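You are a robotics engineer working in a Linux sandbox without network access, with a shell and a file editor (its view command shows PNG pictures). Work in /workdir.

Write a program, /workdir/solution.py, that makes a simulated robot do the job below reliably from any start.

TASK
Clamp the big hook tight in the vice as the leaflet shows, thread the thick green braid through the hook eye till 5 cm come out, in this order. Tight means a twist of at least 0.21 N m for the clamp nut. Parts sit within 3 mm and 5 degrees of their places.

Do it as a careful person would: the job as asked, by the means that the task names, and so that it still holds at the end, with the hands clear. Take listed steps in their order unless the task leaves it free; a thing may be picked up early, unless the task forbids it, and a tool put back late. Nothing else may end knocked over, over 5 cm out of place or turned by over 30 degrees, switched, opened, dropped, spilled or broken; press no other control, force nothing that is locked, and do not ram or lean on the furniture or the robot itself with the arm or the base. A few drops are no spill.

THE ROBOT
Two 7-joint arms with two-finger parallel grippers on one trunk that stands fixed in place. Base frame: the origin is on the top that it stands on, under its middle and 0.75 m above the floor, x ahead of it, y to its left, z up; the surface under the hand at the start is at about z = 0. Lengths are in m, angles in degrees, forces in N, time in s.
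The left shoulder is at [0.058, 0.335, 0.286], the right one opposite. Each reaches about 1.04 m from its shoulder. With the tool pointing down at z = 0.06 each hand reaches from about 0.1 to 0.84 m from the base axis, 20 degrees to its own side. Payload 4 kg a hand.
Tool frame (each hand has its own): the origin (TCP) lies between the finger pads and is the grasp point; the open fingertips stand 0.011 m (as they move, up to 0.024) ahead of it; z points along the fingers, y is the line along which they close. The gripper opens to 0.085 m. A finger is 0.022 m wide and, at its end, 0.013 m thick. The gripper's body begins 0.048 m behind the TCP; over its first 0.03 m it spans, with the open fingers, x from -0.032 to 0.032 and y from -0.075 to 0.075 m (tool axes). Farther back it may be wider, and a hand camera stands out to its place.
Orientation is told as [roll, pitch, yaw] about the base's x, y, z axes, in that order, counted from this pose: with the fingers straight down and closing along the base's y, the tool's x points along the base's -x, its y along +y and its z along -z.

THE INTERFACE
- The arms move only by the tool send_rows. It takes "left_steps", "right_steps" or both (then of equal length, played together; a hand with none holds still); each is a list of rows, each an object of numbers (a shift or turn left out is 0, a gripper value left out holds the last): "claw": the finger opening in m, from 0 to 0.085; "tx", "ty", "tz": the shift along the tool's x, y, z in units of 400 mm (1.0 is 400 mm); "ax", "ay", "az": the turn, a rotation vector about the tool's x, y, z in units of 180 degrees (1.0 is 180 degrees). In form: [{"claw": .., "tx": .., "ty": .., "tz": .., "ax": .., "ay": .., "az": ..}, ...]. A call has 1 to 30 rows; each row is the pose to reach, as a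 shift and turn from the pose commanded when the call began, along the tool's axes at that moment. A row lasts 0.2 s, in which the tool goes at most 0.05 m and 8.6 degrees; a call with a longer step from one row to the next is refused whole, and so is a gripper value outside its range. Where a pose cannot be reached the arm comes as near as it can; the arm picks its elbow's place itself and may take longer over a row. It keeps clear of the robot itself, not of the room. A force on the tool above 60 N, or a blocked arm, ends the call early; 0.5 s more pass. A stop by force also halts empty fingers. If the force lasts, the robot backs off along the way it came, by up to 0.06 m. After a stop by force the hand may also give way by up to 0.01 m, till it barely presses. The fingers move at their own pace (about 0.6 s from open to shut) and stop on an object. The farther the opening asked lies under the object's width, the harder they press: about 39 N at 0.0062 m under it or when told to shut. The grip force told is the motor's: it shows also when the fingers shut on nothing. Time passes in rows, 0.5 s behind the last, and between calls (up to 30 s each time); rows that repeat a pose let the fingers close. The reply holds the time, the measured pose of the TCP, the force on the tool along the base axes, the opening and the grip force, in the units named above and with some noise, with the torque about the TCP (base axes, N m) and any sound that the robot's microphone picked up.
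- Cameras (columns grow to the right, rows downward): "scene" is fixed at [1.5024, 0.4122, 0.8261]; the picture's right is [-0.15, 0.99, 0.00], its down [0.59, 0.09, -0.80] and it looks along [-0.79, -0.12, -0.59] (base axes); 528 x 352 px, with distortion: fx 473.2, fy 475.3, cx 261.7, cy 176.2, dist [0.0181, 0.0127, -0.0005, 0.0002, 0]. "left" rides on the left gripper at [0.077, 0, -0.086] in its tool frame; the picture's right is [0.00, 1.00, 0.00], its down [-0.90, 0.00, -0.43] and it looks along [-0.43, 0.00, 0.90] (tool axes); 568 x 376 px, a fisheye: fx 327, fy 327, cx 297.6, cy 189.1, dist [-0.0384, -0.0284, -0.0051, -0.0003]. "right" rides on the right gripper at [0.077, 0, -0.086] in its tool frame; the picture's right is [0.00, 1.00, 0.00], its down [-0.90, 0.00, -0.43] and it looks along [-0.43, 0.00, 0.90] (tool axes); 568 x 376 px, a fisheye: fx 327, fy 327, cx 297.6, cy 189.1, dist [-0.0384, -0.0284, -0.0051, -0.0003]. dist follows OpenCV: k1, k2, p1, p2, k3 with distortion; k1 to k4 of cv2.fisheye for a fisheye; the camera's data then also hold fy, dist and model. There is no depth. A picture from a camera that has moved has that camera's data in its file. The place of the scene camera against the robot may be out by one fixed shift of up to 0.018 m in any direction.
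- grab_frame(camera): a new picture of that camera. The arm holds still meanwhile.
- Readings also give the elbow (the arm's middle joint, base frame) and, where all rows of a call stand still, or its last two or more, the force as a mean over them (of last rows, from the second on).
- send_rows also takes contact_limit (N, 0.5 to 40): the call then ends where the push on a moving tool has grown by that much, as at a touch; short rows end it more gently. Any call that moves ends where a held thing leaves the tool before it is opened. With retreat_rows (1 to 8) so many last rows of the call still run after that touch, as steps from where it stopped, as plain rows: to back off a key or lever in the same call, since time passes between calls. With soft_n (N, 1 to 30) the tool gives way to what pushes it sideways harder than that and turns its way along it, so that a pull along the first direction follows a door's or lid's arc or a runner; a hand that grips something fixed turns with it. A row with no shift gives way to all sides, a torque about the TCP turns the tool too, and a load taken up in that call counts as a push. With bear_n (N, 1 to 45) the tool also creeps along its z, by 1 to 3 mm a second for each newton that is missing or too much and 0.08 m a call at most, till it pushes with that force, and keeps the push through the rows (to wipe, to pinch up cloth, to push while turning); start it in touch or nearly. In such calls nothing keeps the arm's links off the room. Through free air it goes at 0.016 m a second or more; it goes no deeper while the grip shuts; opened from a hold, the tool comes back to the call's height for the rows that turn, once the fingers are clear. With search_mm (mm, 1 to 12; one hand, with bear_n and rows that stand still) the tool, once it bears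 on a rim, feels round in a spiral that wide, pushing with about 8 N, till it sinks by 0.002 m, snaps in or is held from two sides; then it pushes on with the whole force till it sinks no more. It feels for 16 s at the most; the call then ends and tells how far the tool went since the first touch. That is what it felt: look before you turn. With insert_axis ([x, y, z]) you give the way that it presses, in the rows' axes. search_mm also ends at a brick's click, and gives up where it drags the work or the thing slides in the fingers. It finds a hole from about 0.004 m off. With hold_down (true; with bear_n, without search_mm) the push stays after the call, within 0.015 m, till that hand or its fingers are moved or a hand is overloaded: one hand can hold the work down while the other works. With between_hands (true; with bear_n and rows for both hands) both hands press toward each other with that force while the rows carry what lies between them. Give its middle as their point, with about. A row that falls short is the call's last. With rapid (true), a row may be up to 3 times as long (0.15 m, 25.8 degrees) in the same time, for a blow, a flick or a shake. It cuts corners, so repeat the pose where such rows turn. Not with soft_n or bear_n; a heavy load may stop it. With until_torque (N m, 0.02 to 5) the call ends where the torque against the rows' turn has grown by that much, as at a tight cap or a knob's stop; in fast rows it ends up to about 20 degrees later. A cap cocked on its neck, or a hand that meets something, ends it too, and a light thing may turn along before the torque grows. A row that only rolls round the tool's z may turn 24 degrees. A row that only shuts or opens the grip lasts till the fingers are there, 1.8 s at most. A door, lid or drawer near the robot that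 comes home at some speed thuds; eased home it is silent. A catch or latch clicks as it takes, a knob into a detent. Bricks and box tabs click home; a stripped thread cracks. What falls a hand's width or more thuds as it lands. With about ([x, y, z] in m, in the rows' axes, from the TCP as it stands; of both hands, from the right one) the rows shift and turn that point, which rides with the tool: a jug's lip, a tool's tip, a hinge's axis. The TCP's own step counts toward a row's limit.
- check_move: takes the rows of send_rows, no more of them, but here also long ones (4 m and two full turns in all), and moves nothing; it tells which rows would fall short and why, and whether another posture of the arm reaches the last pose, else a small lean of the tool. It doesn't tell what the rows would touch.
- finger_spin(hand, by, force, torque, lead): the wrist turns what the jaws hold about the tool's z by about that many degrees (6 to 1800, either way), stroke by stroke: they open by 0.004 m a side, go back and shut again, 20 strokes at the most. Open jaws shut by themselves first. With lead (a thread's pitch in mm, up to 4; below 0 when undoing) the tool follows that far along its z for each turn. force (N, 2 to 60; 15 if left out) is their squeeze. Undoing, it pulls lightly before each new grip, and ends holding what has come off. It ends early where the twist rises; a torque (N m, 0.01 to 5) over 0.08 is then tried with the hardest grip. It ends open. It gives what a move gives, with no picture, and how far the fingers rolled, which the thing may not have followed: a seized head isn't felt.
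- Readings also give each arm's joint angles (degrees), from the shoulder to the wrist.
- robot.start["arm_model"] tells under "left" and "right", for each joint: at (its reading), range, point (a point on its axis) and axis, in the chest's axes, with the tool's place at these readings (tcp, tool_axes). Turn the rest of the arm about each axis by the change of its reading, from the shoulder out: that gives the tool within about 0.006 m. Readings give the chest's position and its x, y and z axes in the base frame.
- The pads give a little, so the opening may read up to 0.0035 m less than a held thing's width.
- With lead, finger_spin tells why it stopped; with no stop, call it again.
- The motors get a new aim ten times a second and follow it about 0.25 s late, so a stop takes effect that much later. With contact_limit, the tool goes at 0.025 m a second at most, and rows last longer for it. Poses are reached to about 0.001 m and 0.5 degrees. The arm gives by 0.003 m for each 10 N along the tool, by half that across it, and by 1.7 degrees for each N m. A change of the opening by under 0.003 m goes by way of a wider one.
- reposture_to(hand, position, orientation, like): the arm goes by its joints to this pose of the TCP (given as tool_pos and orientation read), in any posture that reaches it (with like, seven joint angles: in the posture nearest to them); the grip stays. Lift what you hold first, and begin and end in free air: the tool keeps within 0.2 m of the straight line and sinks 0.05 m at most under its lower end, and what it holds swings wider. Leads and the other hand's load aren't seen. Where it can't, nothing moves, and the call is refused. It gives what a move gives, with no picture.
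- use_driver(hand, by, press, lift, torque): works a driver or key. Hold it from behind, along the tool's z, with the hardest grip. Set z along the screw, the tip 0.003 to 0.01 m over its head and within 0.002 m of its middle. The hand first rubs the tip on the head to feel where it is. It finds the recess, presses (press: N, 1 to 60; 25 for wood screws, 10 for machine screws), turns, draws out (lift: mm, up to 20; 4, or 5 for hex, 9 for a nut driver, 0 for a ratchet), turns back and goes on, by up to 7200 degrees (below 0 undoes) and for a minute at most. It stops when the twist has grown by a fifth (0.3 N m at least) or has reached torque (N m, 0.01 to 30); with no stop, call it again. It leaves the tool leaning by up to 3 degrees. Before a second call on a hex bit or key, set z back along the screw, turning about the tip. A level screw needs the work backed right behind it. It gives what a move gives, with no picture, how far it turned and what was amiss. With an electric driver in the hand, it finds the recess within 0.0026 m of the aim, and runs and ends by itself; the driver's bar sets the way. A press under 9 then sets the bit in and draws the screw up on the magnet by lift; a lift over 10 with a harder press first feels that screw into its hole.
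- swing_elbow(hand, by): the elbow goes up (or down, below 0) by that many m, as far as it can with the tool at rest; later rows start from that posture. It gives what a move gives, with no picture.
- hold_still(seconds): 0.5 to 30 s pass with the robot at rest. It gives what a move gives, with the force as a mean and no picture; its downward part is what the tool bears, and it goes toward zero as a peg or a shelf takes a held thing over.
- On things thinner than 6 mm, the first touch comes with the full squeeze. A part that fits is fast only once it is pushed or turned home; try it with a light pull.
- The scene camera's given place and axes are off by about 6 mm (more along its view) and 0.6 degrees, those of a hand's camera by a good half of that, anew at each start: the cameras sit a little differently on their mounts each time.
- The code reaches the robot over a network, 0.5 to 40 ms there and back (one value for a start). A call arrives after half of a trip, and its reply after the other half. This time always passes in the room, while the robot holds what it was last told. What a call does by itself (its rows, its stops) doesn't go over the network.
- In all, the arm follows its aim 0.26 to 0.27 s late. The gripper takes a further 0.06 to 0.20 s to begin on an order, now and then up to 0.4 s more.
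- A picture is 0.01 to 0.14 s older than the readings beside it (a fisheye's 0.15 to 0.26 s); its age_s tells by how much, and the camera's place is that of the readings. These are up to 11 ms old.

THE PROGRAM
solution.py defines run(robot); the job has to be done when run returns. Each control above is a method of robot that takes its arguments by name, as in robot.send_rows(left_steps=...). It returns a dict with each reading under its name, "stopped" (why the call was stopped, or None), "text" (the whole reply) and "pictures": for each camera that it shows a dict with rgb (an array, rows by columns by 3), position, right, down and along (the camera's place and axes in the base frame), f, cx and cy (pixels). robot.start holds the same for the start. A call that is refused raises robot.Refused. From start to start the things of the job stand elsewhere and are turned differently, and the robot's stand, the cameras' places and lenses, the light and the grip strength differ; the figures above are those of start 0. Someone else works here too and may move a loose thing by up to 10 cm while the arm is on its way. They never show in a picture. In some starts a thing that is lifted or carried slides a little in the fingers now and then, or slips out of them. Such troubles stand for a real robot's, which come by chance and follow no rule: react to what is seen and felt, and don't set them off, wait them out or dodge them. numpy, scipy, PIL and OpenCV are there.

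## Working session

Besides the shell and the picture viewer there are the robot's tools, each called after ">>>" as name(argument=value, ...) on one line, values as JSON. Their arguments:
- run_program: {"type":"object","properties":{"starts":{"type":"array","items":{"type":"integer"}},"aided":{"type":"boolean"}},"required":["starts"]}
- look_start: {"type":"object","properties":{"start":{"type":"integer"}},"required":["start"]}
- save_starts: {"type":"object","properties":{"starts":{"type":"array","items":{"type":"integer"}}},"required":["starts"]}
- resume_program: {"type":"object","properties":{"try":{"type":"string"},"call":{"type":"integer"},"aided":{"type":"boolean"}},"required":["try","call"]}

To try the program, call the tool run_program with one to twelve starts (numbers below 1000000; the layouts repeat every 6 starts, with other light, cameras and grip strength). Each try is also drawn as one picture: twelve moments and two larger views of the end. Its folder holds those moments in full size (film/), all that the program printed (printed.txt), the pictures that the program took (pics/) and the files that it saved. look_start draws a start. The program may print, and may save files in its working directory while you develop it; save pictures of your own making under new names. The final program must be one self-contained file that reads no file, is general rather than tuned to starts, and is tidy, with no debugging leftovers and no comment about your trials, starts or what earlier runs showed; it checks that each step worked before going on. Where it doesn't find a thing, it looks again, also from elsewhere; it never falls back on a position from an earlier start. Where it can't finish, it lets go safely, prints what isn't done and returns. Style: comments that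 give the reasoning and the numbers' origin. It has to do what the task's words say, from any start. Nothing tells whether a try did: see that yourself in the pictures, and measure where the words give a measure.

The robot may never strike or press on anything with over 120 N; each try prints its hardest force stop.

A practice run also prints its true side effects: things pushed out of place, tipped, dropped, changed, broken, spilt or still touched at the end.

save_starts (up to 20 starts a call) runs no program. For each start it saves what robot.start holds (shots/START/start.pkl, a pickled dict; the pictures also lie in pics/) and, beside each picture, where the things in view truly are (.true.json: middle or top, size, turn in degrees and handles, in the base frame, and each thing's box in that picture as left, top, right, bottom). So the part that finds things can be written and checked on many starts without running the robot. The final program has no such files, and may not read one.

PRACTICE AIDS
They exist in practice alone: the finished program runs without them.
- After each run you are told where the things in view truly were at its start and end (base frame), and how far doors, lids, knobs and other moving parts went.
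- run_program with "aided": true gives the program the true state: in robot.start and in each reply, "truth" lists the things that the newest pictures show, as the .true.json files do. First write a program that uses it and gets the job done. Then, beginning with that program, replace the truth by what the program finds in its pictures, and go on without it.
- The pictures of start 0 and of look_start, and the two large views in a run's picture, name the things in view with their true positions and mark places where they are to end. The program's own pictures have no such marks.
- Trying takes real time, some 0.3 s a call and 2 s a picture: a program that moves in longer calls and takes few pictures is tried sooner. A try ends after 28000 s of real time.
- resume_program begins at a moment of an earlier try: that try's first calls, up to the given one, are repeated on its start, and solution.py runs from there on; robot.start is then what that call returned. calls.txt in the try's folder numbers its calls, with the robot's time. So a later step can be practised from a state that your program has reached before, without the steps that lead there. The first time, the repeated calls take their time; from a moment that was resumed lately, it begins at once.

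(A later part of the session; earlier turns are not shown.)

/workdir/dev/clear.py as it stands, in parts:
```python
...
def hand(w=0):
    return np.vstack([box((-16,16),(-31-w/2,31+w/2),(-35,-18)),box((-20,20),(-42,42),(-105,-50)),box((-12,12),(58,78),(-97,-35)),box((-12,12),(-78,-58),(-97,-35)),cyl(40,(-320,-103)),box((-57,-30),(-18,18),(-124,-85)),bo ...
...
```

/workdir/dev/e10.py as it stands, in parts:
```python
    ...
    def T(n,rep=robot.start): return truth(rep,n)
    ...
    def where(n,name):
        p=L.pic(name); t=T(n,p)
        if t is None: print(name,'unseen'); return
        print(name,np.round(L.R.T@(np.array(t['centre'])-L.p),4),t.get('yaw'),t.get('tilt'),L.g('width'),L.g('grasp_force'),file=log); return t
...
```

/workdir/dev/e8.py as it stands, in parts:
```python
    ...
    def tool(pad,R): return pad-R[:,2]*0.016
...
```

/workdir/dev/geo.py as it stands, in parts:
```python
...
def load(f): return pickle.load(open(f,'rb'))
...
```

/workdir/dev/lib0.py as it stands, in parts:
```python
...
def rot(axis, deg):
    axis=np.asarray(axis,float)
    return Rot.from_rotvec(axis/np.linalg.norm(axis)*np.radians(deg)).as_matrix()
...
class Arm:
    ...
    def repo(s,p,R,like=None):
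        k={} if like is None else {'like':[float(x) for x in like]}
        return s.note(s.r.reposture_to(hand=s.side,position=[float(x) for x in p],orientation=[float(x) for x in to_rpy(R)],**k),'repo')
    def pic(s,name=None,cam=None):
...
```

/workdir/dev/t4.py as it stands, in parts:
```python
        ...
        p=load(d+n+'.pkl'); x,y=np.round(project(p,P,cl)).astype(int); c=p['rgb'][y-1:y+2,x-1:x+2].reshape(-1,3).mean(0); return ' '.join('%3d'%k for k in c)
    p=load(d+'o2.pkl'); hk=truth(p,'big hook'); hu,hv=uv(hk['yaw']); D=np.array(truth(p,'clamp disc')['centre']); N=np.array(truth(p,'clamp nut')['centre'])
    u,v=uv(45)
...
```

```bash
mkdir -p /workdir/parts; cd /workdir; cat > parts/a_head.py <<'E'
"""Clamp the big hook in the tying vice, then thread the green braid through its eye.

The left hand lays the hook round the vice's boss, puts disc and nut on the stud, spins the
nut tight and pushes the braid's tip through the eye; the right hand pulls the braid on.
Every place comes from the hand cameras.  Lengths are in m, angles in degrees.
"""
import cv2
import numpy as np
from scipy.optimize import least_squares
from scipy.spatial.transform import Rotation

X, Y, Z = np.eye(3)
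MM = 0.001


class Trouble(Exception):
    """A step that cannot be finished."""


# ---------------------------------------------------------------- geometry

def unit(vector):
    return vector / np.maximum(np.linalg.norm(vector, axis=-1, keepdims=True), 1e-12)


def turn(axis, degrees):
    return Rotation.from_rotvec(unit(np.asarray(axis, float)) * np.radians(degrees)).as_matrix()


def bearing(vector):
    return float(np.degrees(np.arctan2(vector[1], vector[0])))


def angle_between(a, b):
    return float(np.degrees(np.arccos(np.clip(unit(a) @ unit(b), -1, 1))))


class Pose:
    """A frame: its origin and its axes (the columns of rot)."""

    def __init__(self, pos, rot=None):
        self.pos = np.array(pos, float)
        self.rot = np.eye(3) if rot is None else np.array(rot, float)

    def __call__(self, points):
        """Points of this frame, told in the outer frame."""
        return np.asarray(points) @ self.rot.T + self.pos

    def __matmul__(self, other):
        return Pose(self(other.pos), self.rot @ other.rot)

    def inverse(self):
        return Pose(-self.rot.T @ self.pos, self.rot.T)

    def shifted(self, by):
        return Pose(self.pos + by, self.rot)

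    def nudged(self, step):
        """Shifted by step[:3] and turned by the rotation vector step[3:6], in its own axes."""
        return self @ Pose(step[:3], Rotation.from_rotvec(step[3:6]).as_matrix())

    @property
    def yaw(self):
        return bearing(self.rot[:, 0])


def holding(point, at, rot):
    """The pose with axes rot whose own point `point` lies at the place `at`."""
    return Pose(at - rot @ point, rot)


FINGERS_DOWN = np.diag([-1.0, 1.0, -1.0])       # the tool's axes at orientation [0, 0, 0]


def facing(heading, lean=0.0):
    """Tool axes, fingers down, with the camera on the side `heading` of the hand.

    A positive lean swings the fingertips toward the camera's side.
    """
    return turn(Z, heading - 180) @ turn(Y, lean) @ FINGERS_DOWN


E
cat > parts/b_vision.py <<'E'
# ---------------------------------------------------------------- pictures

# Colours are differences of logarithms, which a change of brightness leaves alone.
# Typical values: nut red 0.9 (wood 0.2), brass yellow 0.9 (wood 0.35), vice blue 0.6
# (table 0.1), braid green 0.3 (all else below 0.05).  ANY stands for any change of colour.
RED, YELLOW, BLUE, GREEN, DARK, ANY = range(6)


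class View:
    """A fisheye picture and the way between its pixels and the base frame."""

    def __init__(self, picture, tool, mount):
        self.rgb = np.asarray(picture["rgb"], np.uint8)
        self.tool = tool
        self.focal = np.array([picture["f"], picture["fy"]])
        self.centre = np.array([picture["cx"], picture["cy"]])
        self.lens = np.r_[np.asarray(picture["dist"])[3::-1], 1.0]
        axes = np.array([picture["right"], picture["down"], picture["along"]]).T
        self.told = Pose(picture["position"], Rotation.from_matrix(axes).as_matrix())
        self.camera = self.told.nudged(mount)
        # 8 grey levels are added so that the grain of dark pixels does not pass for colour.
        self.logs = np.log(cv2.GaussianBlur(self.rgb.astype(np.float32), (0, 0), 0.6) + 8)
        r, g, b = np.moveaxis(self.logs, -1, 0)
        self.colours = np.dstack([r - g, g - b, b - r, np.minimum(g - r, g - b + 0.1), -(r + g) / 2])

    def project(self, points):
        """Pixels of base-frame points; far outside the picture for those beyond the lens."""
        local = (np.asarray(points) - self.camera.pos) @ self.camera.rot
        off_axis = np.arctan2(np.linalg.norm(local[..., :2], axis=-1), local[..., 2])
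        radius = np.where(off_axis < 1.2, off_axis * np.polyval(self.lens, off_axis ** 2), 9.0)
        return unit(local[..., :2]) * radius[..., None] * self.focal + self.centre

    def own_rays(self, pixels):
        flat = (np.asarray(pixels, float) - self.centre) / self.focal
        radius = np.linalg.norm(flat, axis=-1, keepdims=True)
        off_axis = radius
        for _ in range(12):
            off_axis = radius / np.polyval(self.lens, np.minimum(off_axis, 1.2) ** 2)
        return np.concatenate([unit(flat) * np.sin(off_axis), np.cos(off_axis)], axis=-1)

    def rays(self, pixels):
        return self.own_rays(pixels) @ self.camera.rot.T

    def at_height(self, pixels, z):
        rays = self.rays(pixels)
        return self.camera.pos + rays * (z - self.camera.pos[2]) / rays[..., 2:]

    def sees(self, pixels):
        return np.all((pixels > 2) & (pixels < np.array(self.rgb.shape[1::-1]) - 3), axis=-1)

    @staticmethod
    def sample(image, pixels):
        """Values of an image (of up to four layers) at a grid of pixels."""
        grid = np.atleast_3d(pixels).astype(np.float32) if pixels.ndim == 3 else pixels[None].astype(np.float32)
        values = cv2.remap(image, grid, None, cv2.INTER_LINEAR, borderMode=cv2.BORDER_REPLICATE)
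        return values if pixels.ndim == 3 else values[0]

    def colour_at(self, colour, points):
        return self.sample(self.colours[..., colour], self.project(points))


class Plan:
    """A picture redrawn as a map of the plane at height z, one pixel to the mm."""

    def __init__(self, view, z, half=0.25):
        middle = view.at_height(view.centre, z)
        self.corner = middle - half * (X + Y)
        steps = np.arange(int(2 * half / MM))
        self.view = view
        self.pixels = view.project(self.place(np.dstack(np.meshgrid(steps, steps))))
        self.seen = view.sees(self.pixels)

    def place(self, cells):
        cells = np.asarray(cells, float)
        return self.corner + MM * (cells[..., :1] * X + cells[..., 1:] * Y)

    def layer(self, image):
        return self.view.sample(image, self.pixels)

    def blobs(self, colour, level, least, most):
        """Bounding rectangles (middle, sides, angle) of the patches of a colour, by area in mm^2."""
        mask = (self.layer(self.view.colours[..., colour]) > level) & self.seen
        mask = cv2.morphologyEx(mask.astype(np.uint8), cv2.MORPH_OPEN, np.ones((3, 3), np.uint8))
        outlines, _ = cv2.findContours(mask, cv2.RETR_EXTERNAL, cv2.CHAIN_APPROX_SIMPLE)
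        boxes = [cv2.minAreaRect(o) for o in outlines if least < cv2.contourArea(o) < most]
        return [(self.place(middle), np.array(sides) * MM, angle) for middle, sides, angle in boxes]


# ---------------------------------------------------------------- camera mounts

def find_mount(views):
    """How a hand's camera really sits: the shift and turn, in its own axes, from its told pose.

    The two rays to a feature seen in two pictures must meet.  Returns the correction under
    which they meet best, and how many features then agree within a pixel.
    """
    sift = cv2.SIFT_create(contrastThreshold=0.02, enable_precise_upscale=True)
    found = [sift.detectAndCompute(cv2.cvtColor(v.rgb, cv2.COLOR_RGB2GRAY), None) for v in views]
    rays = [v.own_rays([k.pt for k in keys]) if keys else None for v, (keys, _) in zip(views, found)]
    pairs = []
    for i, (keys, looks) in enumerate(found):
        for j in range(i):
            if len(keys) < 2 or len(found[j][0]) < 2:
                continue
            for best, second in cv2.BFMatcher().knnMatch(looks, found[j][1], k=2):
                # Large features shift with the point of view, so only small ones count.
                if best.distance < 0.75 * second.distance and keys[best.queryIdx].size < 8:
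                    pairs.append((i, j, rays[i][best.queryIdx], rays[j][best.trainIdx]))
    if len(pairs) < 50:
        return np.zeros(6), 0
    first, second, own_a, own_b = (np.array(column) for column in zip(*pairs))

    def misses(mount):
        """For each pair the gap between the rays in pixels, and whether it is worth using."""
        cameras = [v.told.nudged(mount) for v in views]
        places, axes = np.array([c.pos for c in cameras]), np.array([c.rot for c in cameras])
        a, b = np.einsum("nij,nj->ni", axes[first], own_a), np.einsum("nij,nj->ni", axes[second], own_b)
        base, across = places[second] - places[first], np.cross(a, b)
        sine = np.maximum(np.linalg.norm(across, axis=1), 1e-6)
        ranges = np.array([np.sum(np.cross(base, ray) * across, 1) for ray in (b, a)]) / sine ** 2
        gap = np.sum(base * across, 1) / sine / np.maximum(np.hypot(*ranges), 1e-6) * views[0].focal[0]
        # Nearer than 0.14 m are only the robot's own fingers; beyond 0.8 m is the room.
        return gap, (ranges.min(0) > 0.14) & (ranges.max(0) < 0.8) & (sine > 0.1)

    usual = np.r_[[4 * MM] * 3, [np.radians(0.35)] * 3]      # the mounts' stated error
    mount = np.zeros(6)
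    for gate, grain in ((14, 2.0), (3, 0.5), (1, 0.3)):
        gap, usable = misses(mount)
        use = usable & (np.abs(gap) < gate)
        mount = least_squares(lambda m: np.r_[misses(m)[0][use], 0.3 * m / usual], mount,
                              loss="cauchy", f_scale=grain, x_scale=usual).x
    return mount, int(use.sum())


# ---------------------------------------------------------------- shapes

# Each shape is a function of the camera's place in the part's own frame.  It returns points
# of the part's outline, the outward direction there, and the colour that falls off outward.
# All sizes were measured on the parts.

def circle(radius, z, count=48):
    angles = np.linspace(0, 2 * np.pi, count, endpoint=False)
    outward = np.c_[np.cos(angles), np.sin(angles), np.zeros(count)]
    return outward * radius + z * Z, outward


def joined(*pieces):
    return (np.vstack([p[0] for p in pieces]), np.vstack([p[1] for p in pieces]),
            np.concatenate([np.full(len(p[0]), p[2]) for p in pieces]))


def wire_outline(line, radius, eye):
    tangent = unit(np.gradient(line, axis=0))
    side = unit(np.cross(tangent, line - eye))
    return np.vstack([line + radius * side, line - radius * side]), np.vstack([side, -side]), ANY


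# The vice's frame: origin on the table under the stud, x along the hook's shank toward its eye.
BASE_MIDDLE, BASE_HALF, BASE_TOP = 35.3 * MM, np.array([75 * MM, 47.5 * MM]), 12 * MM
PLATE_TOP, BOSS_TOP, STUD_TOP, BOSS_RADIUS = 76 * MM, 79 * MM, 106 * MM, 16 * MM


def base_shape(eye):
    pieces = []
    for outward, along in ((X, Y), (-X, Y), (Y, X), (-Y, X)):
        reach, length = BASE_HALF @ np.abs(outward[:2]), BASE_HALF @ along[:2] - 5 * MM
        edge = BASE_MIDDLE * X + reach * outward + np.linspace(-length, length, int(length / 0.002))[:, None] * along
        wall_seen = (eye - edge[0]) @ outward > 0
        pieces.append((edge + (0 if wall_seen else BASE_TOP) * Z, np.tile(outward, (len(edge), 1)), BLUE))
    return joined(*pieces)


class Round:
    """Disc or nut.  Its frame has the origin in the middle of its foot and z up its bore."""

    def __init__(self, name, radius, height, bore, colour):
        self.name, self.radius, self.height, self.bore, self.colour = name, radius, height, bore, colour

    def __call__(self, eye):
        rim, outward = circle(self.radius, self.height)
        wall_seen = np.sum((eye - rim) * outward, axis=1) > 0
        rim[wall_seen, 2] = 0
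        return joined((rim, outward, self.colour), (*circle(self.bore, self.height, 16), DARK))


DISC = Round("clamp disc", 24 * MM, 12 * MM, 4.5 * MM, YELLOW)
NUT = Round("clamp nut", 16 * MM, 19 * MM, 4 * MM, RED)

# The hook's frame: origin in the middle of the bend, x along the shank, z up when it lies as
# the leaflet shows.  The eye stands upright, so its axis is y.
BEND, WIRE = 19.3 * MM, 2 * MM
EYE = np.array([78 * MM, -BEND, 0])
EYE_RING, EYE_WIRE = 6.65 * MM, 1.65 * MM


def hook_line(shank_end):
    """The wire's middle line from the barb round the bend to a place on the shank."""
    arc = np.radians(np.arange(90, 270, 6))
    point, shank = np.arange(0.016, 0.001, -0.002), np.arange(0, shank_end, 0.002)
    return np.vstack([point[:, None] * X + BEND * Y, BEND * np.c_[np.cos(arc), np.sin(arc), 0 * arc],
                      shank[:, None] * X - BEND * Y])


def ring_line():
    arc = np.radians(np.arange(-150, 151, 12))
    return EYE + EYE_RING * np.c_[np.cos(arc), 0 * arc, np.sin(arc)]


def hook_shape(eye):
    return joined(wire_outline(hook_line(0.068), WIRE, eye), wire_outline(ring_line(), EYE_WIRE, eye))


def held_hook_shape(eye):
    """The part of the hook that stands out of the fingers."""
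    return joined(wire_outline(hook_line(0.046), WIRE, eye))


def eye_shape(eye):
    """The part of the hook that stands out of the vice."""
    shank = np.arange(0.044, 0.068, 0.002)[:, None] * X - BEND * Y
    return joined(wire_outline(shank, WIRE, eye), wire_outline(ring_line(), EYE_WIRE, eye))


# ---------------------------------------------------------------- fitting a shape

def edge_profiles(view, shape, pose, offsets):
    """How strong an edge is at each offset (pixels) across each point of the outline.

    Also returns how far each point moves outward, in pixels, for each of the pose's six
    freedoms and for a shift of the camera along its view.
    """
    points, outward, colours = shape(pose.inverse()(view.camera.pos))
    pixels = view.project(pose(points))
    normal = unit(view.project(pose(points + 0.1 * MM * outward)) - pixels)
    small = 1e-5
    moved = [pose.nudged(small * step)(points) for step in np.eye(6)]
    moved.append(pose(points) - small * view.camera.rot[:, 2])
    slopes = np.array([np.sum((view.project(m) - pixels) * normal, axis=1) / small for m in moved]).T
    inner, outer = (pixels[:, None] + (offsets[None, :, None] + d) * normal[:, None] for d in (-1, 1))
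    strength = np.zeros(inner.shape[:2])
    for colour in set(colours):
        rows = colours == colour
        image = view.logs if colour == ANY else view.colours[..., colour]
        drop = view.sample(image, inner[rows]) - view.sample(image, outer[rows])
        strength[rows] = np.linalg.norm(drop, axis=-1) / 2 if colour == ANY else np.maximum(drop, 0)
    seen = view.sees(pixels)
    return strength[seen], slopes[seen], len(points)


def fit_shape(views, shape, guess, shift, tilt=(0, 0, 0), depth=0.0):
    """Move a shape onto the edges in the pictures.

    shift (mm), tilt (degrees) and depth (mm, of the cameras along their view) tell how far
    the guess may be off.  Returns the pose, the share of its outline that lies on edges, and
    the depth correction.  Many trial poses are scored first, so that clutter cannot capture
    the fit; least squares on the nearest edges then finishes it.
    """
    spread = np.r_[np.broadcast_to(shift, 3) * MM, np.radians(tilt), depth * MM]
    offsets = np.arange(-40, 40.01, 0.5)
    random = np.random.default_rng(0)
    told = [v.camera for v in views]
    total, share = np.zeros(7), 0.0
    for width in (1.0, 0.4, 0.15, 0, 0, 0):
        pose = guess.nudged(spread * total)
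        for view, camera in zip(views, told):
            view.camera = camera.shifted(camera.rot[:, 2] * spread[6] * total[6])
        parts = [edge_profiles(v, shape, pose, offsets) for v in views]
        strength, slopes = np.vstack([p[0] for p in parts]), np.vstack([p[1] for p in parts]) * spread
        if len(strength) < 10:
            break
        rows = np.arange(len(strength))
        if width:
            # An edge counts fully from a step of 0.25; wide searches see it blurred.
            votes = cv2.GaussianBlur(np.tanh(strength / 0.25), (0, 0), sigmaX=0.1 + 3 * width, sigmaY=0.01)
            steps = np.vstack([np.zeros(7), random.uniform(-width, width, (4000, 7)) * (spread > 0)])
            cells = np.clip(np.rint((steps @ slopes.T - offsets[0]) / 0.5), 0, len(offsets) - 1).astype(int)
            score = votes[rows, cells].mean(axis=1) - 0.01 * np.sum((total + steps) ** 2, axis=1)
            total = total + steps[np.argmax(score)]
        else:
            near = np.abs(offsets) <= 2
            local = strength[:, near]
            peak = local.argmax(axis=1)
            on_edge = (peak > 0) & (peak < local.shape[1] - 1) & (local.max(axis=1) > 0.07)
            left, top, right = (local[rows, np.clip(peak + d, 0, local.shape[1] - 1)] for d in (-1, 0, 1))
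            miss = offsets[near][peak] + 0.25 * (right - left) / np.maximum(2 * top - left - right, 1e-6)
            weight = on_edge * np.tanh(top / 0.25) / (1 + (miss / 0.8) ** 2)
            total = total + np.linalg.solve((slopes.T * weight) @ slopes + np.eye(7),
                                            (slopes.T * weight) @ miss - total)
            share = float(np.sum(on_edge & (np.abs(miss) < 1.2))) / sum(p[2] for p in parts)
    for view, camera in zip(views, told):
        view.camera = camera
    return guess.nudged(spread * total), share, spread[6] * total[6]


E
cat > dev/off.py <<'E'
import sys,pickle,time
sys.path.insert(0,'dev')
exec(open('parts/a_head.py').read()+open('parts/b_vision.py').read())
import os
if os.path.exists('parts/c_find.py'): exec(open('parts/c_find.py').read())
np.set_printoptions(precision=2,suppress=True,linewidth=200)
def V(run,n,mount=np.zeros(6)):
    p=pickle.load(open(f'runs/{run}/{n}.pkl','rb')); v=View(p,Pose(p['p'],p['R']),mount); v.truth=p['truth']; v.name=n; return v
def TR(v,name):
    for t in v.truth:
        if t['name']==name: return t
def overlay(v,shape,pose,sc=3,pad=25,size=None):
    P,N,C=shape(pose.inverse()(v.camera.pos)); px=v.project(pose(P)); px=px[v.sees(px)]
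    if not len(px): return np.zeros((10,10,3),np.uint8)
    a=np.maximum(px.min(0)-pad,0).astype(int); b=(px.max(0)+pad).astype(int)
    im=v.rgb[a[1]:b[1],a[0]:b[0],::-1]
    if size: sc=size/max(im.shape[:2])
    im=cv2.resize(np.ascontiguousarray(im),None,fx=sc,fy=sc,interpolation=cv2.INTER_CUBIC)
    for q in (px-a+0.5)*sc-0.5: cv2.circle(im,tuple(np.rint(q).astype(int).tolist()),1,(255,0,255),-1)
    cv2.putText(im,getattr(v,'name',''),(2,12),0,0.45,(0,255,255),1)
    return im
def sheet(ims,cols,out='v/a.png'):
    h=max(i.shape[0] for i in ims); w=max(i.shape[1] for i in ims)
    ims=[cv2.copyMakeBorder(i,0,h-i.shape[0],0,w-i.shape[1],0) for i in ims]
    while len(ims)%cols: ims.append(np.zeros_like(ims[0]))
    cv2.imwrite(out,np.vstack([np.hstack(ims[i:i+cols]) for i in range(0,len(ims),cols)]))
E
cat > dev/t5.py <<'E'
exec(open('dev/off.py').read())
out={}
for s in range(12,20):
    r=f'013_start{s}'; res=[]
    for names in ([f'c{i}' for i in range(7)]+['o0','o1','o2'],[f'k{i}' for i in range(7)]):
        t=time.time(); vs=[V(r,n) for n in names]; m,n=find_mount(vs); m0=m.copy()
        if names[0]=='k0': m[2]=0
        vs=[V(r,n,m) for n in names[:7]]
        g=Pose([0.470,0.152,0],turn(Z,45))
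        p,sh,d=fit_shape(vs,base_shape,g,(4,4,0),(0,0,3),5); m[2]+=d
        vs=[V(r,n,m) for n in names[:7]]
        boss=lambda e:joined((*circle(BOSS_RADIUS,BOSS_TOP),ANY))
        b,sb,_=fit_shape(vs,boss,p,(2,2,2))
        print(s,n,m0[:3]*1e3,'along %.2f'%(m[2]*1e3),'vice',p.pos*1e3,'%.2f'%p.yaw,'%.2f'%sh,'boss',p.inverse()(b.pos)*1e3,'%.2f'%sb,'%.1fs'%(time.time()-t))
        res.append(m)
    out[s]=res+[p.pos,p.yaw]
pickle.dump(out,open('dev/cals.pkl','wb'))
sheet([overlay(v,base_shape,p,size=450) for v in vs[:3]+vs[4:5]]+[overlay(v,boss,b,size=450) for v in vs[:2]],3)
E
python dev/t5.py
```

```text
12 1153 [-0.49  2.49  2.34] along 7.78 vice [469.97 151.24   0.  ] 45.18 0.52 boss [ 0.54 -0.49  0.21] 0.51 2.4s
12 875 [ 1.75 -1.   -1.38] along 4.80 vice [469.24 151.5    0.  ] 45.02 0.57 boss [ 0.59 -0.35 -0.65] 0.54 1.6s
13 782 [1.06 4.32 1.25] along 6.38 vice [470.06 151.05   0.  ] 45.02 0.54 boss [ 0.59 -0.07  0.21] 0.52 2.3s
13 836 [ 1.33  1.57 -0.59] along 2.40 vice [469.06 152.03   0.  ] 44.93 0.56 boss [ 0.83 -0.58 -0.56] 0.52 1.7s
14 877 [ 3.88  1.44 -0.14] along 3.55 vice [468.49 151.75   0.  ] 44.90 0.46 boss [ 0.71 -0.89  0.07] 0.71 2.4s
14 698 [ 2.1   2.35 29.16] along 3.38 vice [469.55 152.17   0.  ] 44.73 0.62 boss [ 0.92 -0.71 -1.49] 0.68 1.4s
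15 810 [-1.2  -0.79 -2.67] along 2.64 vice [468.82 151.11   0.  ] 45.02 0.54 boss [ 1.37  0.62 -0.66] 0.54 1.8s
15 727 [-2.08  0.15 -0.87] along 8.83 vice [469.75 151.56   0.  ] 45.12 0.59 boss [ 1.04  0.3  -1.57] 0.52 1.4s
16 1128 [ 0.86 -1.12 -2.12] along 3.62 vice [468.26 151.92   0.  ] 45.12 0.46 boss [ 1.24 -0.69 -0.07] 0.66 2.1s
16 703 [-2.28 -0.76 -0.08] along 7.56 vice [469.77 151.87   0.  ] 45.11 0.58 boss [ 1.16 -0.7  -1.21] 0.60 1.5s
17 1049 [ 0.05 -1.19 -5.42] along 1.01 vice [468.59 151.52   0.  ] 45.09 0.57 boss [ 1.4  -0.05 -0.42] 0.64 2.2s
17 896 [ 3.17  0.47 -0.78] along 8.89 vice [469.19 151.16   0.  ] 44.83 0.50 boss [ 1.3  -0.64 -0.5 ] 0.64 1.5s
18 946 [-1.72  5.39  0.68] along 6.80 vice [469.04 151.09   0.  ] 45.17 0.48 boss [ 0.96 -0.03  0.56] 0.47 2.4s
18 927 [ -3.73  -2.05 -27.23] along 0.52 vice [469.87 152.17   0.  ] 44.92 0.58 boss [ 1.04 -0.66 -1.25] 0.50 1.6s
19 870 [-1.94  1.14 -6.22] along -0.95 vice [469.34 152.32   0.  ] 45.08 0.47 boss [ 0.93 -0.44 -0.2 ] 0.69 2.1s
19 676 [-0.12 -1.57  2.28] along 3.03 vice [470.46 151.45   0.  ] 45.38 0.58 boss [ 1.03  0.37 -1.05] 0.67 1.5s
```

View /workdir/v/a.png

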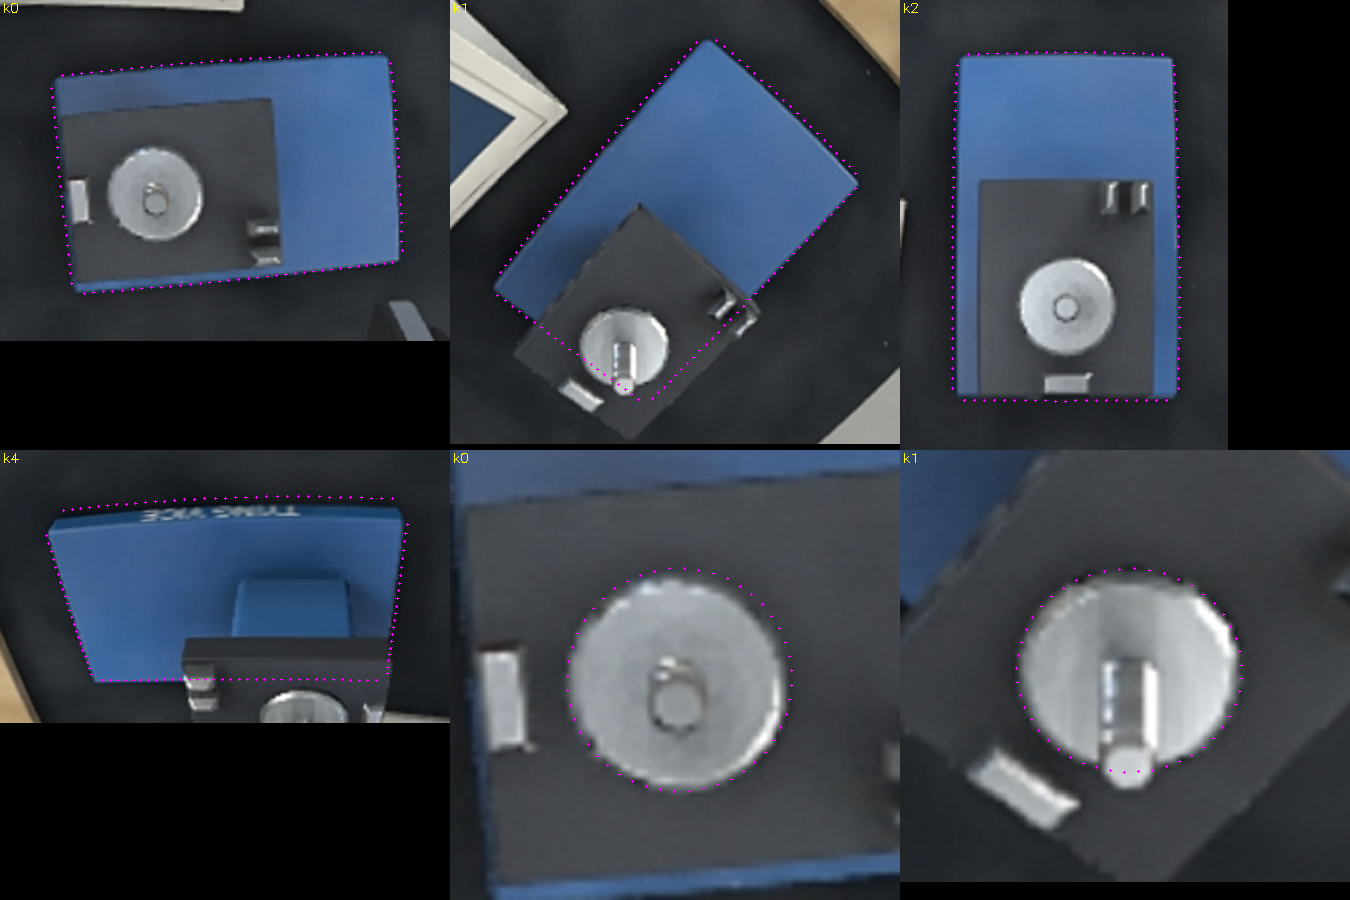

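```bash
cd /workdir; python - <<'E'
s=open('parts/b_vision.py').read()
old=s[s.index("    inner, outer = (pixels[:, None]"):s.index("    seen = view.sees(pixels)\n    return strength")]
new='''    def drop(image, span):
        inner, outer = (pixels[:, None] + (offsets[None, :, None] + d) * normal[:, None] for d in (-span, span))
        return view.sample(image, inner) - view.sample(image, outer)

    # The plain values tell where an edge is; the colours, which smear it, only whose it is.
    strength = np.linalg.norm(drop(view.smooth, 1), axis=-1) / view.sample(view.light, pixels)[:, None]
    for colour in set(colours) - {ANY}:
        rows = colours == colour
        strength[rows] *= np.clip(drop(view.colours[..., colour], 2.5)[rows] / 0.2, 0, 1)
'''
s=s.replace(old,"\n"+new)
s=s.replace('''        # 8 grey levels are added so that the grain of dark pixels does not pass for colour.
        self.logs = np.log(cv2.GaussianBlur(self.rgb.astype(np.float32), (0, 0), 0.6) + 8)
        r, g, b = np.moveaxis(self.logs, -1, 0)
''','''        self.smooth = cv2.GaussianBlur(self.rgb.astype(np.float32), (0, 0), 0.6)
        self.light = 2 * cv2.GaussianBlur(self.smooth.mean(axis=2), (0, 0), 8) + 30
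        # 8 grey levels are added so that the grain of dark pixels does not pass for colour.
        r, g, b = np.moveaxis(np.log(self.smooth + 8), -1, 0)
''')
open('parts/b_vision.py','w').write(s)
E
python dev/t5.py
```

```text
12 1153 [-0.49  2.49  2.34] along 2.24 vice [470.74 151.68   0.  ] 44.98 0.64 boss [-0.06 -0.04 -0.14] 0.54 2.4s
12 875 [ 1.75 -1.   -1.38] along -1.33 vice [469.99 152.23   0.  ] 44.92 0.71 boss [-0.2  -0.24 -0.81] 0.60 1.8s
13 782 [1.06 4.32 1.25] along 0.65 vice [470.82 151.76   0.  ] 45.06 0.69 boss [-0.41 -0.39  0.16] 0.53 2.3s
13 836 [ 1.33  1.57 -0.59] along -3.75 vice [469.8  152.49   0.  ] 44.80 0.73 boss [-0.19 -0.68 -0.56] 0.61 1.6s
14 877 [ 3.88  1.44 -0.14] along -1.11 vice [469.31 151.8    0.  ] 44.93 0.67 boss [ 0.04 -0.5  -0.01] 0.71 2.4s
14 698 [ 2.1   2.35 29.16] along -2.36 vice [470.47 152.58   0.  ] 44.80 0.74 boss [-0.   -0.41 -1.63] 0.71 1.7s
15 810 [-1.2  -0.79 -2.67] along -3.83 vice [469.68 152.06   0.  ] 44.99 0.69 boss [-0.05 -0.07 -0.33] 0.55 2.2s
15 727 [-2.08  0.15 -0.87] along 3.35 vice [470.52 152.04   0.  ] 45.03 0.72 boss [ 0.13 -0.03 -1.28] 0.51 1.7s
16 1128 [ 0.86 -1.12 -2.12] along -1.14 vice [469.16 152.     0.  ] 45.02 0.63 boss [ 0.62 -0.18 -0.07] 0.66 2.5s
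16 703 [-2.28 -0.76 -0.08] along 2.14 vice [470.64 152.18   0.  ] 44.94 0.70 boss [ 0.34 -0.46 -1.28] 0.62 1.9s
17 1049 [ 0.05 -1.19 -5.42] along -6.36 vice [469.52 152.72   0.  ] 44.93 0.69 boss [-0.02 -0.35 -0.53] 0.70 2.8s
17 896 [ 3.17  0.47 -0.78] along 3.03 vice [470.22 151.65   0.  ] 44.79 0.69 boss [ 0.35 -0.33 -0.65] 0.71 1.7s
18 946 [-1.72  5.39  0.68] along 1.33 vice [469.66 151.62   0.  ] 44.93 0.59 boss [ 0.11 -0.06  0.36] 0.48 2.1s
18 927 [ -3.73  -2.05 -27.23] along -5.62 vice [470.81 152.66   0.  ] 44.64 0.72 boss [ 0.05 -0.41 -1.21] 0.57 1.7s
19 870 [-1.94  1.14 -6.22] along -5.71 vice [470.19 152.36   0.  ] 45.15 0.65 boss [ 0.28 -0.01 -0.17] 0.66 2.5s
19 676 [-0.12 -1.57  2.28] along -3.73 vice [471.38 152.4    0.  ] 45.25 0.71 boss [-0.31  0.14 -1.06] 0.71 1.8s
```

View /workdir/v/a.png

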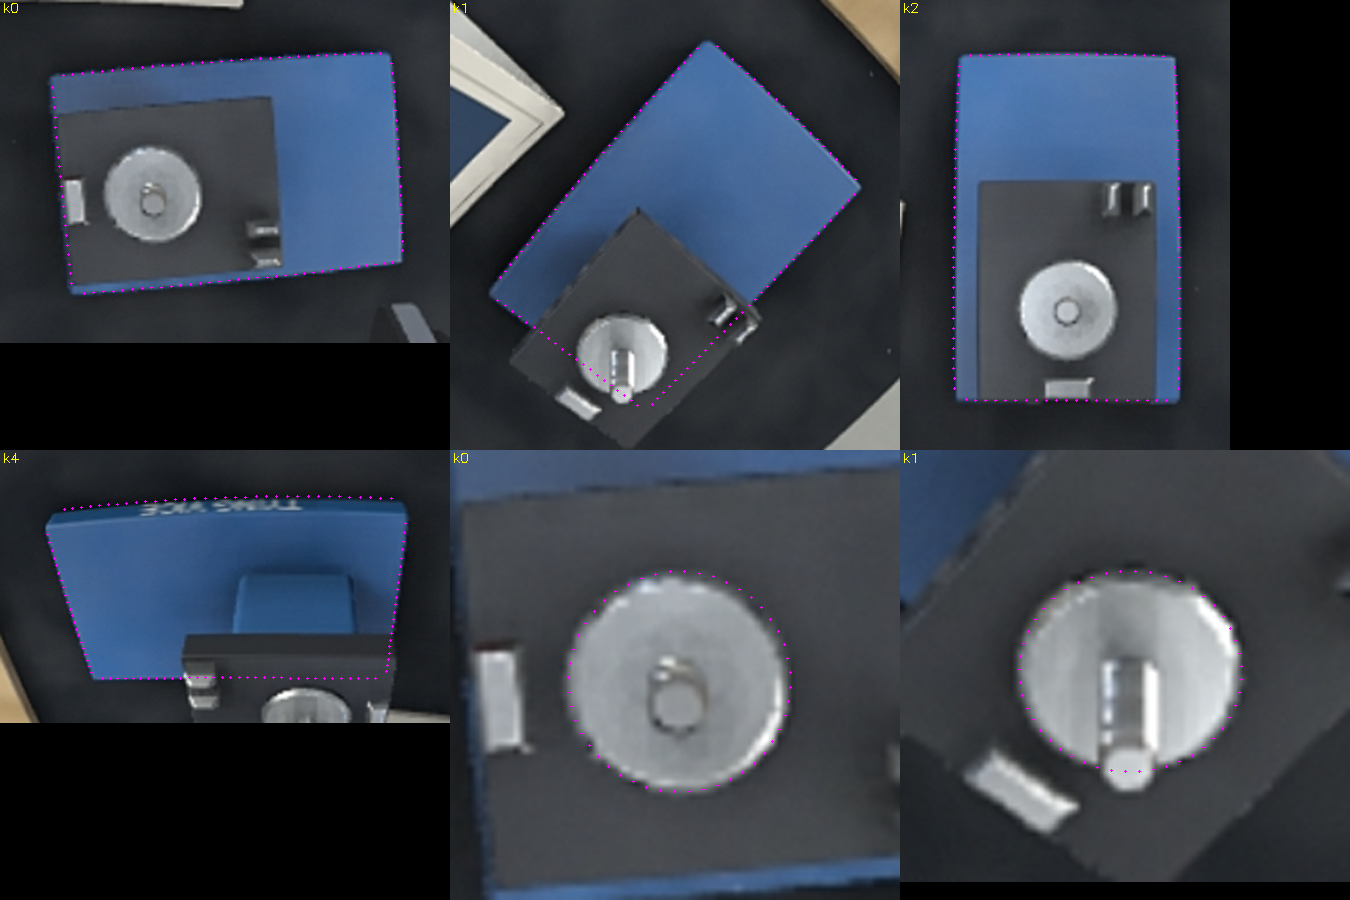

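```bash
cd /workdir; cat > dev/t6.py <<'E'
exec(open('dev/off.py').read())
C=pickle.load(open('dev/cals.pkl','rb'))
for s in range(12,20):
    r=f'013_start{s}'
    for names in ([f'c{i}' for i in range(7)]+['o0','o1','o2','h0','h3','d0','d3','n0','n3','b0','l1'],[f'k{i}' for i in range(7)]+['r1','r2']):
        vs=[V(r,n) for n in names]
        A=np.vstack([np.hstack([v.tool.rot,np.eye(3)]) for v in vs]); b=np.concatenate([v.told.pos-v.tool.pos for v in vs])
        x=np.linalg.lstsq(A,b,rcond=None)[0]
        rr=np.array([Rotation.from_matrix(v.tool.rot.T@v.told.rot).as_rotvec() for v in vs]); 
        print(s,names[0],'tool',x[:3]*1e3,'world',x[3:]*1e3,'res',(A@x-b).std()*1e3,'rot sd',np.degrees(rr.std(0)))
E
python dev/t6.py
```

```text
12 c0 tool [ 76.83   0.07 -85.95] world [ 0.35 -0.32  0.83] res 0.1380581502831702 rot sd [0.04 0.04 0.03]
12 k0 tool [ 76.9    0.01 -86.24] world [-0.48  0.05 -0.1 ] res 0.14743278393363907 rot sd [0.03 0.04 0.03]
13 c0 tool [ 76.97  -0.   -85.96] world [ 0.25 -0.58  0.96] res 0.1525101273184983 rot sd [0.05 0.05 0.03]
13 k0 tool [ 76.93   0.03 -85.77] world [-0.47  0.27  0.48] res 0.11724257953772249 rot sd [0.04 0.04 0.03]
14 c0 tool [ 76.81  -0.03 -86.18] world [-0.57 -0.16  0.87] res 0.1558040660328976 rot sd [0.07 0.09 0.04]
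14 k0 tool [ 76.8    0.08 -86.09] world [0.51 0.5  0.24] res 0.15004775720671087 rot sd [0.08 0.05 0.04]
15 c0 tool [ 76.85   0.03 -86.31] world [-0.47  0.09  0.57] res 0.170789901776874 rot sd [0.07 0.07 0.04]
15 k0 tool [ 76.85  -0.02 -86.15] world [0.54 0.15 0.08] res 0.09898883343189346 rot sd [0.07 0.09 0.06]
16 c0 tool [ 76.85   0.   -86.33] world [-0.73  0.19  0.82] res 0.13592351264015548 rot sd [0.03 0.03 0.03]
16 k0 tool [ 76.82  -0.05 -86.21] world [0.65 0.03 0.05] res 0.12923691886119287 rot sd [0.03 0.03 0.03]
17 c0 tool [ 76.82   0.08 -86.34] world [-0.29  0.56  0.68] res 0.13760446455771447 rot sd [0.11 0.11 0.04]
17 k0 tool [ 76.86  -0.01 -86.31] world [ 0.56 -0.21 -0.05] res 0.14116379406698157 rot sd [0.08 0.08 0.05]
18 c0 tool [ 77.75   0.02 -85.48] world [-0.61 -0.03  1.13] res 0.13484359056080195 rot sd [0.06 0.07 0.03]
18 k0 tool [ 76.88   0.06 -86.09] world [0.48 0.44 0.24] res 0.11474366153718547 rot sd [0.04 0.04 0.03]
19 c0 tool [ 76.79  -0.04 -85.99] world [-0.32  0.26  0.89] res 0.142713248796529 rot sd [0.08 0.08 0.03]
19 k0 tool [ 76.86  -0.01 -86.3 ] world [ 0.36 -0.03  0.04] res 0.15466153909330183 rot sd [0.07 0.07 0.04]
```

```bash
cd /workdir; python - <<'E'
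s=open('parts/b_vision.py').read()
s=s.replace('''    def __init__(self, picture, tool, mount):
        self.rgb = np.asarray(picture["rgb"], np.uint8)
        self.tool = tool
''','''    def __init__(self, picture, tool, mount):
        """mount is the camera's pose in the tool's frame."""
        self.rgb = np.asarray(picture["rgb"], np.uint8)
        self.tool, self.camera = tool, tool @ mount
''')
s=s.replace('''        axes = np.array([picture["right"], picture["down"], picture["along"]]).T
        self.told = Pose(picture["position"], Rotation.from_matrix(axes).as_matrix())
        self.camera = self.told.nudged(mount)
''','')
s=s.replace('''def find_mount(views):
    """How a hand's camera really sits: the shift and turn, in its own axes, from its told pose.

    The two rays to a feature seen in two pictures must meet.  Returns the correction under
    which they meet best, and how many features then agree within a pixel.
''','''def told_camera(picture):
    axes = np.array([picture["right"], picture["down"], picture["along"]]).T
    return Pose(picture["position"], Rotation.from_matrix(axes).as_matrix())


def find_mount(views, told):
    """How a camera really sits on its hand, starting from the told mount.

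    The two rays to a feature seen in two pictures must meet.  Returns the mount under which
    they meet best, and how many features then agree within a pixel.
''')
s=s.replace("        return np.zeros(6), 0\n","        return told, 0\n")
s=s.replace("def misses(mount):","def misses(error):").replace("cameras = [v.told.nudged(mount) for v in views]","cameras = [v.tool @ told.nudged(error) for v in views]")
s=s.replace('''    mount = np.zeros(6)
    for gate''','''    error = np.zeros(6)
    for gate''').replace("gap, usable = misses(mount)","gap, usable = misses(error)").replace('''        mount = least_squares(lambda m: np.r_[misses(m)[0][use], 0.3 * m / usual], mount,''','''        error = least_squares(lambda e: np.r_[misses(e)[0][use], 0.3 * e / usual], error,''').replace("return mount, int(use.sum())","return told.nudged(error), int(use.sum())")
open('parts/b_vision.py','w').write(s)
s=open('dev/off.py').read()
s=s.replace('''def V(run,n,mount=np.zeros(6)):
    p=pickle.load(open(f'runs/{run}/{n}.pkl','rb')); v=View(p,Pose(p['p'],p['R']),mount);''','''def V(run,n,mount=None):
    p=pickle.load(open(f'runs/{run}/{n}.pkl','rb')); tool=Pose(p['p'],p['R']); mount=mount or tool.inverse()@told_camera(p); v=View(p,tool,mount); v.mount=mount;''')
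open('dev/off.py','w').write(s)
E
cat > dev/t5.py <<'E'
exec(open('dev/off.py').read())
out={}
for s in range(12,20):
    r=f'013_start{s}'; res=[]
    for names in ([f'c{i}' for i in range(7)]+['o0','o1','o2'],[f'k{i}' for i in range(7)]):
        t=time.time(); vs=[V(r,n) for n in names]; m0=vs[0].mount; m,n=find_mount(vs,m0); e=m0.inverse()(m.pos)
        if names[0]=='k0': m=m.shifted(-e[2]*m.rot[:,2])
        vs=[V(r,n,m) for n in names[:7]]
        g=Pose([0.470,0.152,0],turn(Z,45))
        p,sh,d=fit_shape(vs,base_shape,g,(4,4,0),(0,0,3),5); m=m.shifted(d*m.rot[:,2])
        vs=[V(r,n,m) for n in names[:7]]
        boss=lambda e:joined((*circle(BOSS_RADIUS,BOSS_TOP),ANY))
        b,sb,_=fit_shape(vs,boss,p,(2,2,2))
        print(s,n,e*1e3,'d %.2f'%(d*1e3),'vice',p.pos*1e3,'%.2f'%p.yaw,'%.2f'%sh,'boss',p.inverse()(b.pos)*1e3,'%.2f'%sb,'%.1fs'%(time.time()-t))
        res.append((m.pos,m.rot))
        if names[0]=='c0': vice=(p.pos,p.rot)
    out[s]=res+[vice]
pickle.dump(out,open('dev/cals.pkl','wb'))
E
python dev/t5.py
```

```text
12 1144 [-0.8   2.06  3.35] d -0.97 vice [470.15 152.21   0.  ] 44.80 0.70 boss [ 0.18 -0.3  -0.72] 0.56 2.4s
12 869 [ 1.51 -0.3  -0.4 ] d -1.28 vice [470.52 152.13   0.  ] 45.18 0.67 boss [-0.28  0.01 -0.47] 0.62 1.8s
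13 774 [1.31 4.17 1.68] d -0.79 vice [470.46 152.04   0.  ] 44.92 0.71 boss [-0.13  0.12 -0.67] 0.53 2.2s
13 832 [ 0.94  2.58 -5.49] d -3.55 vice [470.25 152.09   0.  ] 45.01 0.74 boss [ 0.12 -0.22 -1.09] 0.57 1.6s
14 870 [ 4.42  1.5  -0.35] d -0.55 vice [470.27 152.21   0.  ] 45.08 0.72 boss [-0.25 -0.56 -0.72] 0.73 2.3s
14 695 [ 0.94  2.45 17.76] d -1.61 vice [470.3  152.34   0.  ] 45.21 0.73 boss [-0.17 -0.39 -1.93] 0.69 1.7s
15 804 [-0.91 -0.69 -1.88] d -1.11 vice [470.44 152.21   0.  ] 45.05 0.71 boss [ 0.23  0.24 -1.18] 0.62 2.2s
15 728 [ -2.77   0.08 -12.28] d 3.14 vice [470.4  152.26   0.  ] 45.03 0.73 boss [-0.22 -0.55 -0.83] 0.53 1.8s
16 1129 [ 1.25 -0.79 -1.25] d -0.13 vice [470.21 151.98   0.  ] 45.07 0.69 boss [ 0.26 -0.31 -0.78] 0.67 2.4s
16 699 [-2.39 -1.27 21.59] d 2.58 vice [470.02 151.97   0.  ] 44.85 0.70 boss [ 0.25 -0.64 -1.15] 0.59 1.8s
17 1054 [ 0.41 -0.24 -6.42] d 0.16 vice [470.48 151.99   0.  ] 45.05 0.68 boss [-0.22 -0.3  -0.42] 0.72 2.2s
17 893 [2.63 0.16 0.52] d 3.20 vice [470.18 151.97   0.  ] 44.99 0.69 boss [ 0.08 -0.28 -0.39] 0.69 1.8s
18 946 [-1.07  5.93  0.96] d 0.12 vice [470.25 152.05   0.  ] 45.00 0.71 boss [-0.22 -0.21 -0.55] 0.54 2.4s
18 928 [ -4.35  -1.77 -10.02] d -5.46 vice [470.15 152.21   0.  ] 44.80 0.72 boss [-0.07 -0.47 -1.02] 0.56 1.8s
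19 858 [-2.12  1.59 -5.48] d -0.10 vice [470.01 151.78   0.  ] 45.06 0.71 boss [ 0.36 -0.12 -0.81] 0.69 2.8s
19 669 [ -0.08  -1.47 -11.34] d -3.85 vice [470.7  152.23   0.  ] 45.20 0.70 boss [-0.38 -0.09 -0.35] 0.69 2.0s
```

```bash
cd /workdir; cat > parts/c_find.py <<'E'
# ---------------------------------------------------------------- finding the things

BOARD_TOP, REST_TOP = 9 * MM, 21 * MM       # the parts board, and the rests that stand on it


def find_vice(views):
    """The vice's frame from pictures taken high above it, or None."""
    best, best_share = None, 0.4
    for view in views:
        for middle, sides, angle in Plan(view, BASE_TOP, 0.3).blobs(BLUE, 0.4, 4000, 22000):
            for yaw in angle + np.arange(0, 360, 90):
                guess = holding(BASE_MIDDLE * X + BASE_TOP * Z, middle, turn(Z, yaw))
                pose, share, _ = fit_shape(views, base_shape, guess, (20, 20, 0), (0, 0, 10))
                # The base looks alike both ways round; the grey head stands on one end only.
                head = pose(circle(22 * MM, PLATE_TOP)[0])
                free = pose(circle(10 * MM, BASE_TOP)[0] + 0.09 * X)
                blue = [np.median([v.colour_at(BLUE, spot) for v in views]) for spot in (head, free)]
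                if share > best_share and blue[0] < 0.3 < blue[1]:
                    best, best_share = pose, share
    return best


def find_round(view, part):
    """Guesses of where the disc or the nut lies on board or table, the likeliest first."""
    guesses = []
    face = np.pi * (part.radius / MM) ** 2
    for middle, sides, _ in Plan(view, BOARD_TOP + part.height).blobs(part.colour, 0.62, 0.6 * face, 2.2 * face):
        if 0.8 < sides.min() / (2 * part.radius) < 1.25:
            pose, share, _ = fit_shape([view], part, Pose(middle - part.height * Z), (10, 10, 0))
            pose, share, _ = fit_shape([view], part, pose, (5, 5, 10))
            if share > 0.5:
                guesses.append((share, pose))
    return [pose for _, pose in sorted(guesses, key=lambda g: -g[0])]


def find_hook(view):
    """Guesses of where the hook lies with the right side up, the likeliest first.

    A drawing of the hook is turned and slid over a map of all that is thin and not green.
    """
    line = np.vstack([hook_line(EYE[0] + EYE_RING), np.arange(0.018, 0.030, 0.002)[:, None] * X + BEND * Y])
    middle = (line.max(axis=0) + line.min(axis=0)) / 2
    guesses = []
    for z in (REST_TOP + WIRE, 8 * MM):
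        plan = Plan(view, z, 0.2)
        flat = plan.layer(view.rgb)
        around = cv2.medianBlur(flat, 13).astype(np.float32)
        thin = np.abs(flat - around).sum(axis=2) / (around.sum(axis=2) + 60)
        thin = (np.tanh(thin / 0.2) * plan.seen * (plan.layer(view.colours[..., GREEN]) < 0.05)).astype(np.float32)
        matches = []
        for yaw in range(0, 360, 4):
            drawing = np.zeros((135, 135), np.float32)
            for cell in np.rint((line - middle) @ turn(Z, yaw).T / MM + 67).astype(int):
                drawing[cell[1], cell[0]] = 1 / len(line)
            drawing = cv2.GaussianBlur(drawing, (0, 0), 1.3) - cv2.GaussianBlur(drawing, (0, 0), 4)
            _, score, _, cell = cv2.minMaxLoc(cv2.filter2D(thin, -1, drawing))
            matches.append((score, yaw, cell))
        for _, yaw, cell in sorted(matches, reverse=True)[:2]:
            guess = holding(middle, plan.place(cell), turn(Z, yaw))
            pose, share, _ = fit_shape([view], hook_shape, guess, (4, 4, 6), (0, 3, 4))
            if share > 0.4:
                guesses.append((share, pose))
    return [pose for _, pose in sorted(guesses, key=lambda g: -g[0])]


E
cat > dev/t7.py <<'E'
exec(open('dev/off.py').read())
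C=pickle.load(open('dev/cals.pkl','rb')); ims=[]
def hook_truth(t): return holding(np.array([0.0325,-0.0005,0]),np.array(t['centre']),turn(Z,t['yaw']))
for s in range(12,20):
    r=f'013_start{s}'; m=Pose(*C[s][0]); vice=Pose(*C[s][2])
    t=time.time(); v0=V(r,'o0'); p=find_vice([v0]); print(s,'vice',p and (p.pos*1e3,round(p.yaw,1)),'%.1fs'%(time.time()-t),end=' ')
    for n in ('o0','o1','o2','h0','h4','bf'):
        v=V(r,n,m); t=time.time(); g=find_hook(v); T=TR(v,'big hook')
        if n in('h4','bf'): print(n,len(g),end=' '); continue
        T=hook_truth(T)
        print(n,len(g),(g[0].pos-T.pos)*1e3 if g else '', '%.1f'%(g[0].yaw-T.yaw) if g else '',end=' ')
        if n=='o2': g2=g[0]
    vs=[V(r,n,m) for n in('o2','h0')]; p,sh,_=fit_shape(vs,hook_shape,g2,(4,4,6),(3,3,3)); print('\n   both',(p.pos-T.pos)*1e3,'%.1f'%(p.yaw-T.yaw),p.rot[:,2],'%.2f'%sh,'%.1fs'%(time.time()-t))
    if s<16: ims.append(overlay(vs[1],hook_shape,p,size=430))
    for part,ns in ((DISC,('o0','o2','df','d0')),(NUT,('o0','o2','nf','n0'))):
        print('  ',part.name,end=' ')
        for n in ns:
            v=V(r,n,m); g=find_round(v,part); T=np.array(TR(v,part.name)['centre']); T[2]=0.009
            print(n,len(g),(g[0].pos-T)*1e3 if g else '',end=' ')
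        vs=[V(r,n,m) for n in ns[2:]]; p,sh,_=fit_shape(vs,part,g[0],(4,4,6)); print('both',(p.pos-T)*1e3,'%.2f'%sh)
        if s<16: ims.append(overlay(vs[1],part,p,size=430))
sheet(ims,3)
E
python dev/t7.py
```

```text
12 vice (array([467.54, 146.94,  -0.  ]), 45.5) 0.4s o0 2 [ 63.76 152.66 -15.31] -164.2 o1 4 [ 1.65  0.49 -3.58] -0.2 o2 2 [ 1.62  0.03 -0.8 ] -0.2 h0 2 [ 0.47  2.1  -2.85] -0.7 h4 1 bf 3 Traceback (most recent call last):
  File "/workdir/dev/t7.py", line 13, in <module>
    vs=[V(r,n,m) for n in('o2','h0')]; p,sh,_=fit_shape(vs,hook_shape,g2,(4,4,6),(3,3,3)); print('\n   both',(p.pos-T.pos)*1e3,'%.1f'%(p.yaw-T.yaw),p.rot[:,2],'%.2f'%sh,'%.1fs'%(time.time()-t))
                                                                                                                    ^^^^^
AttributeError: 'dict' object has no attribute 'pos'. Did you mean: 'pop'?
```

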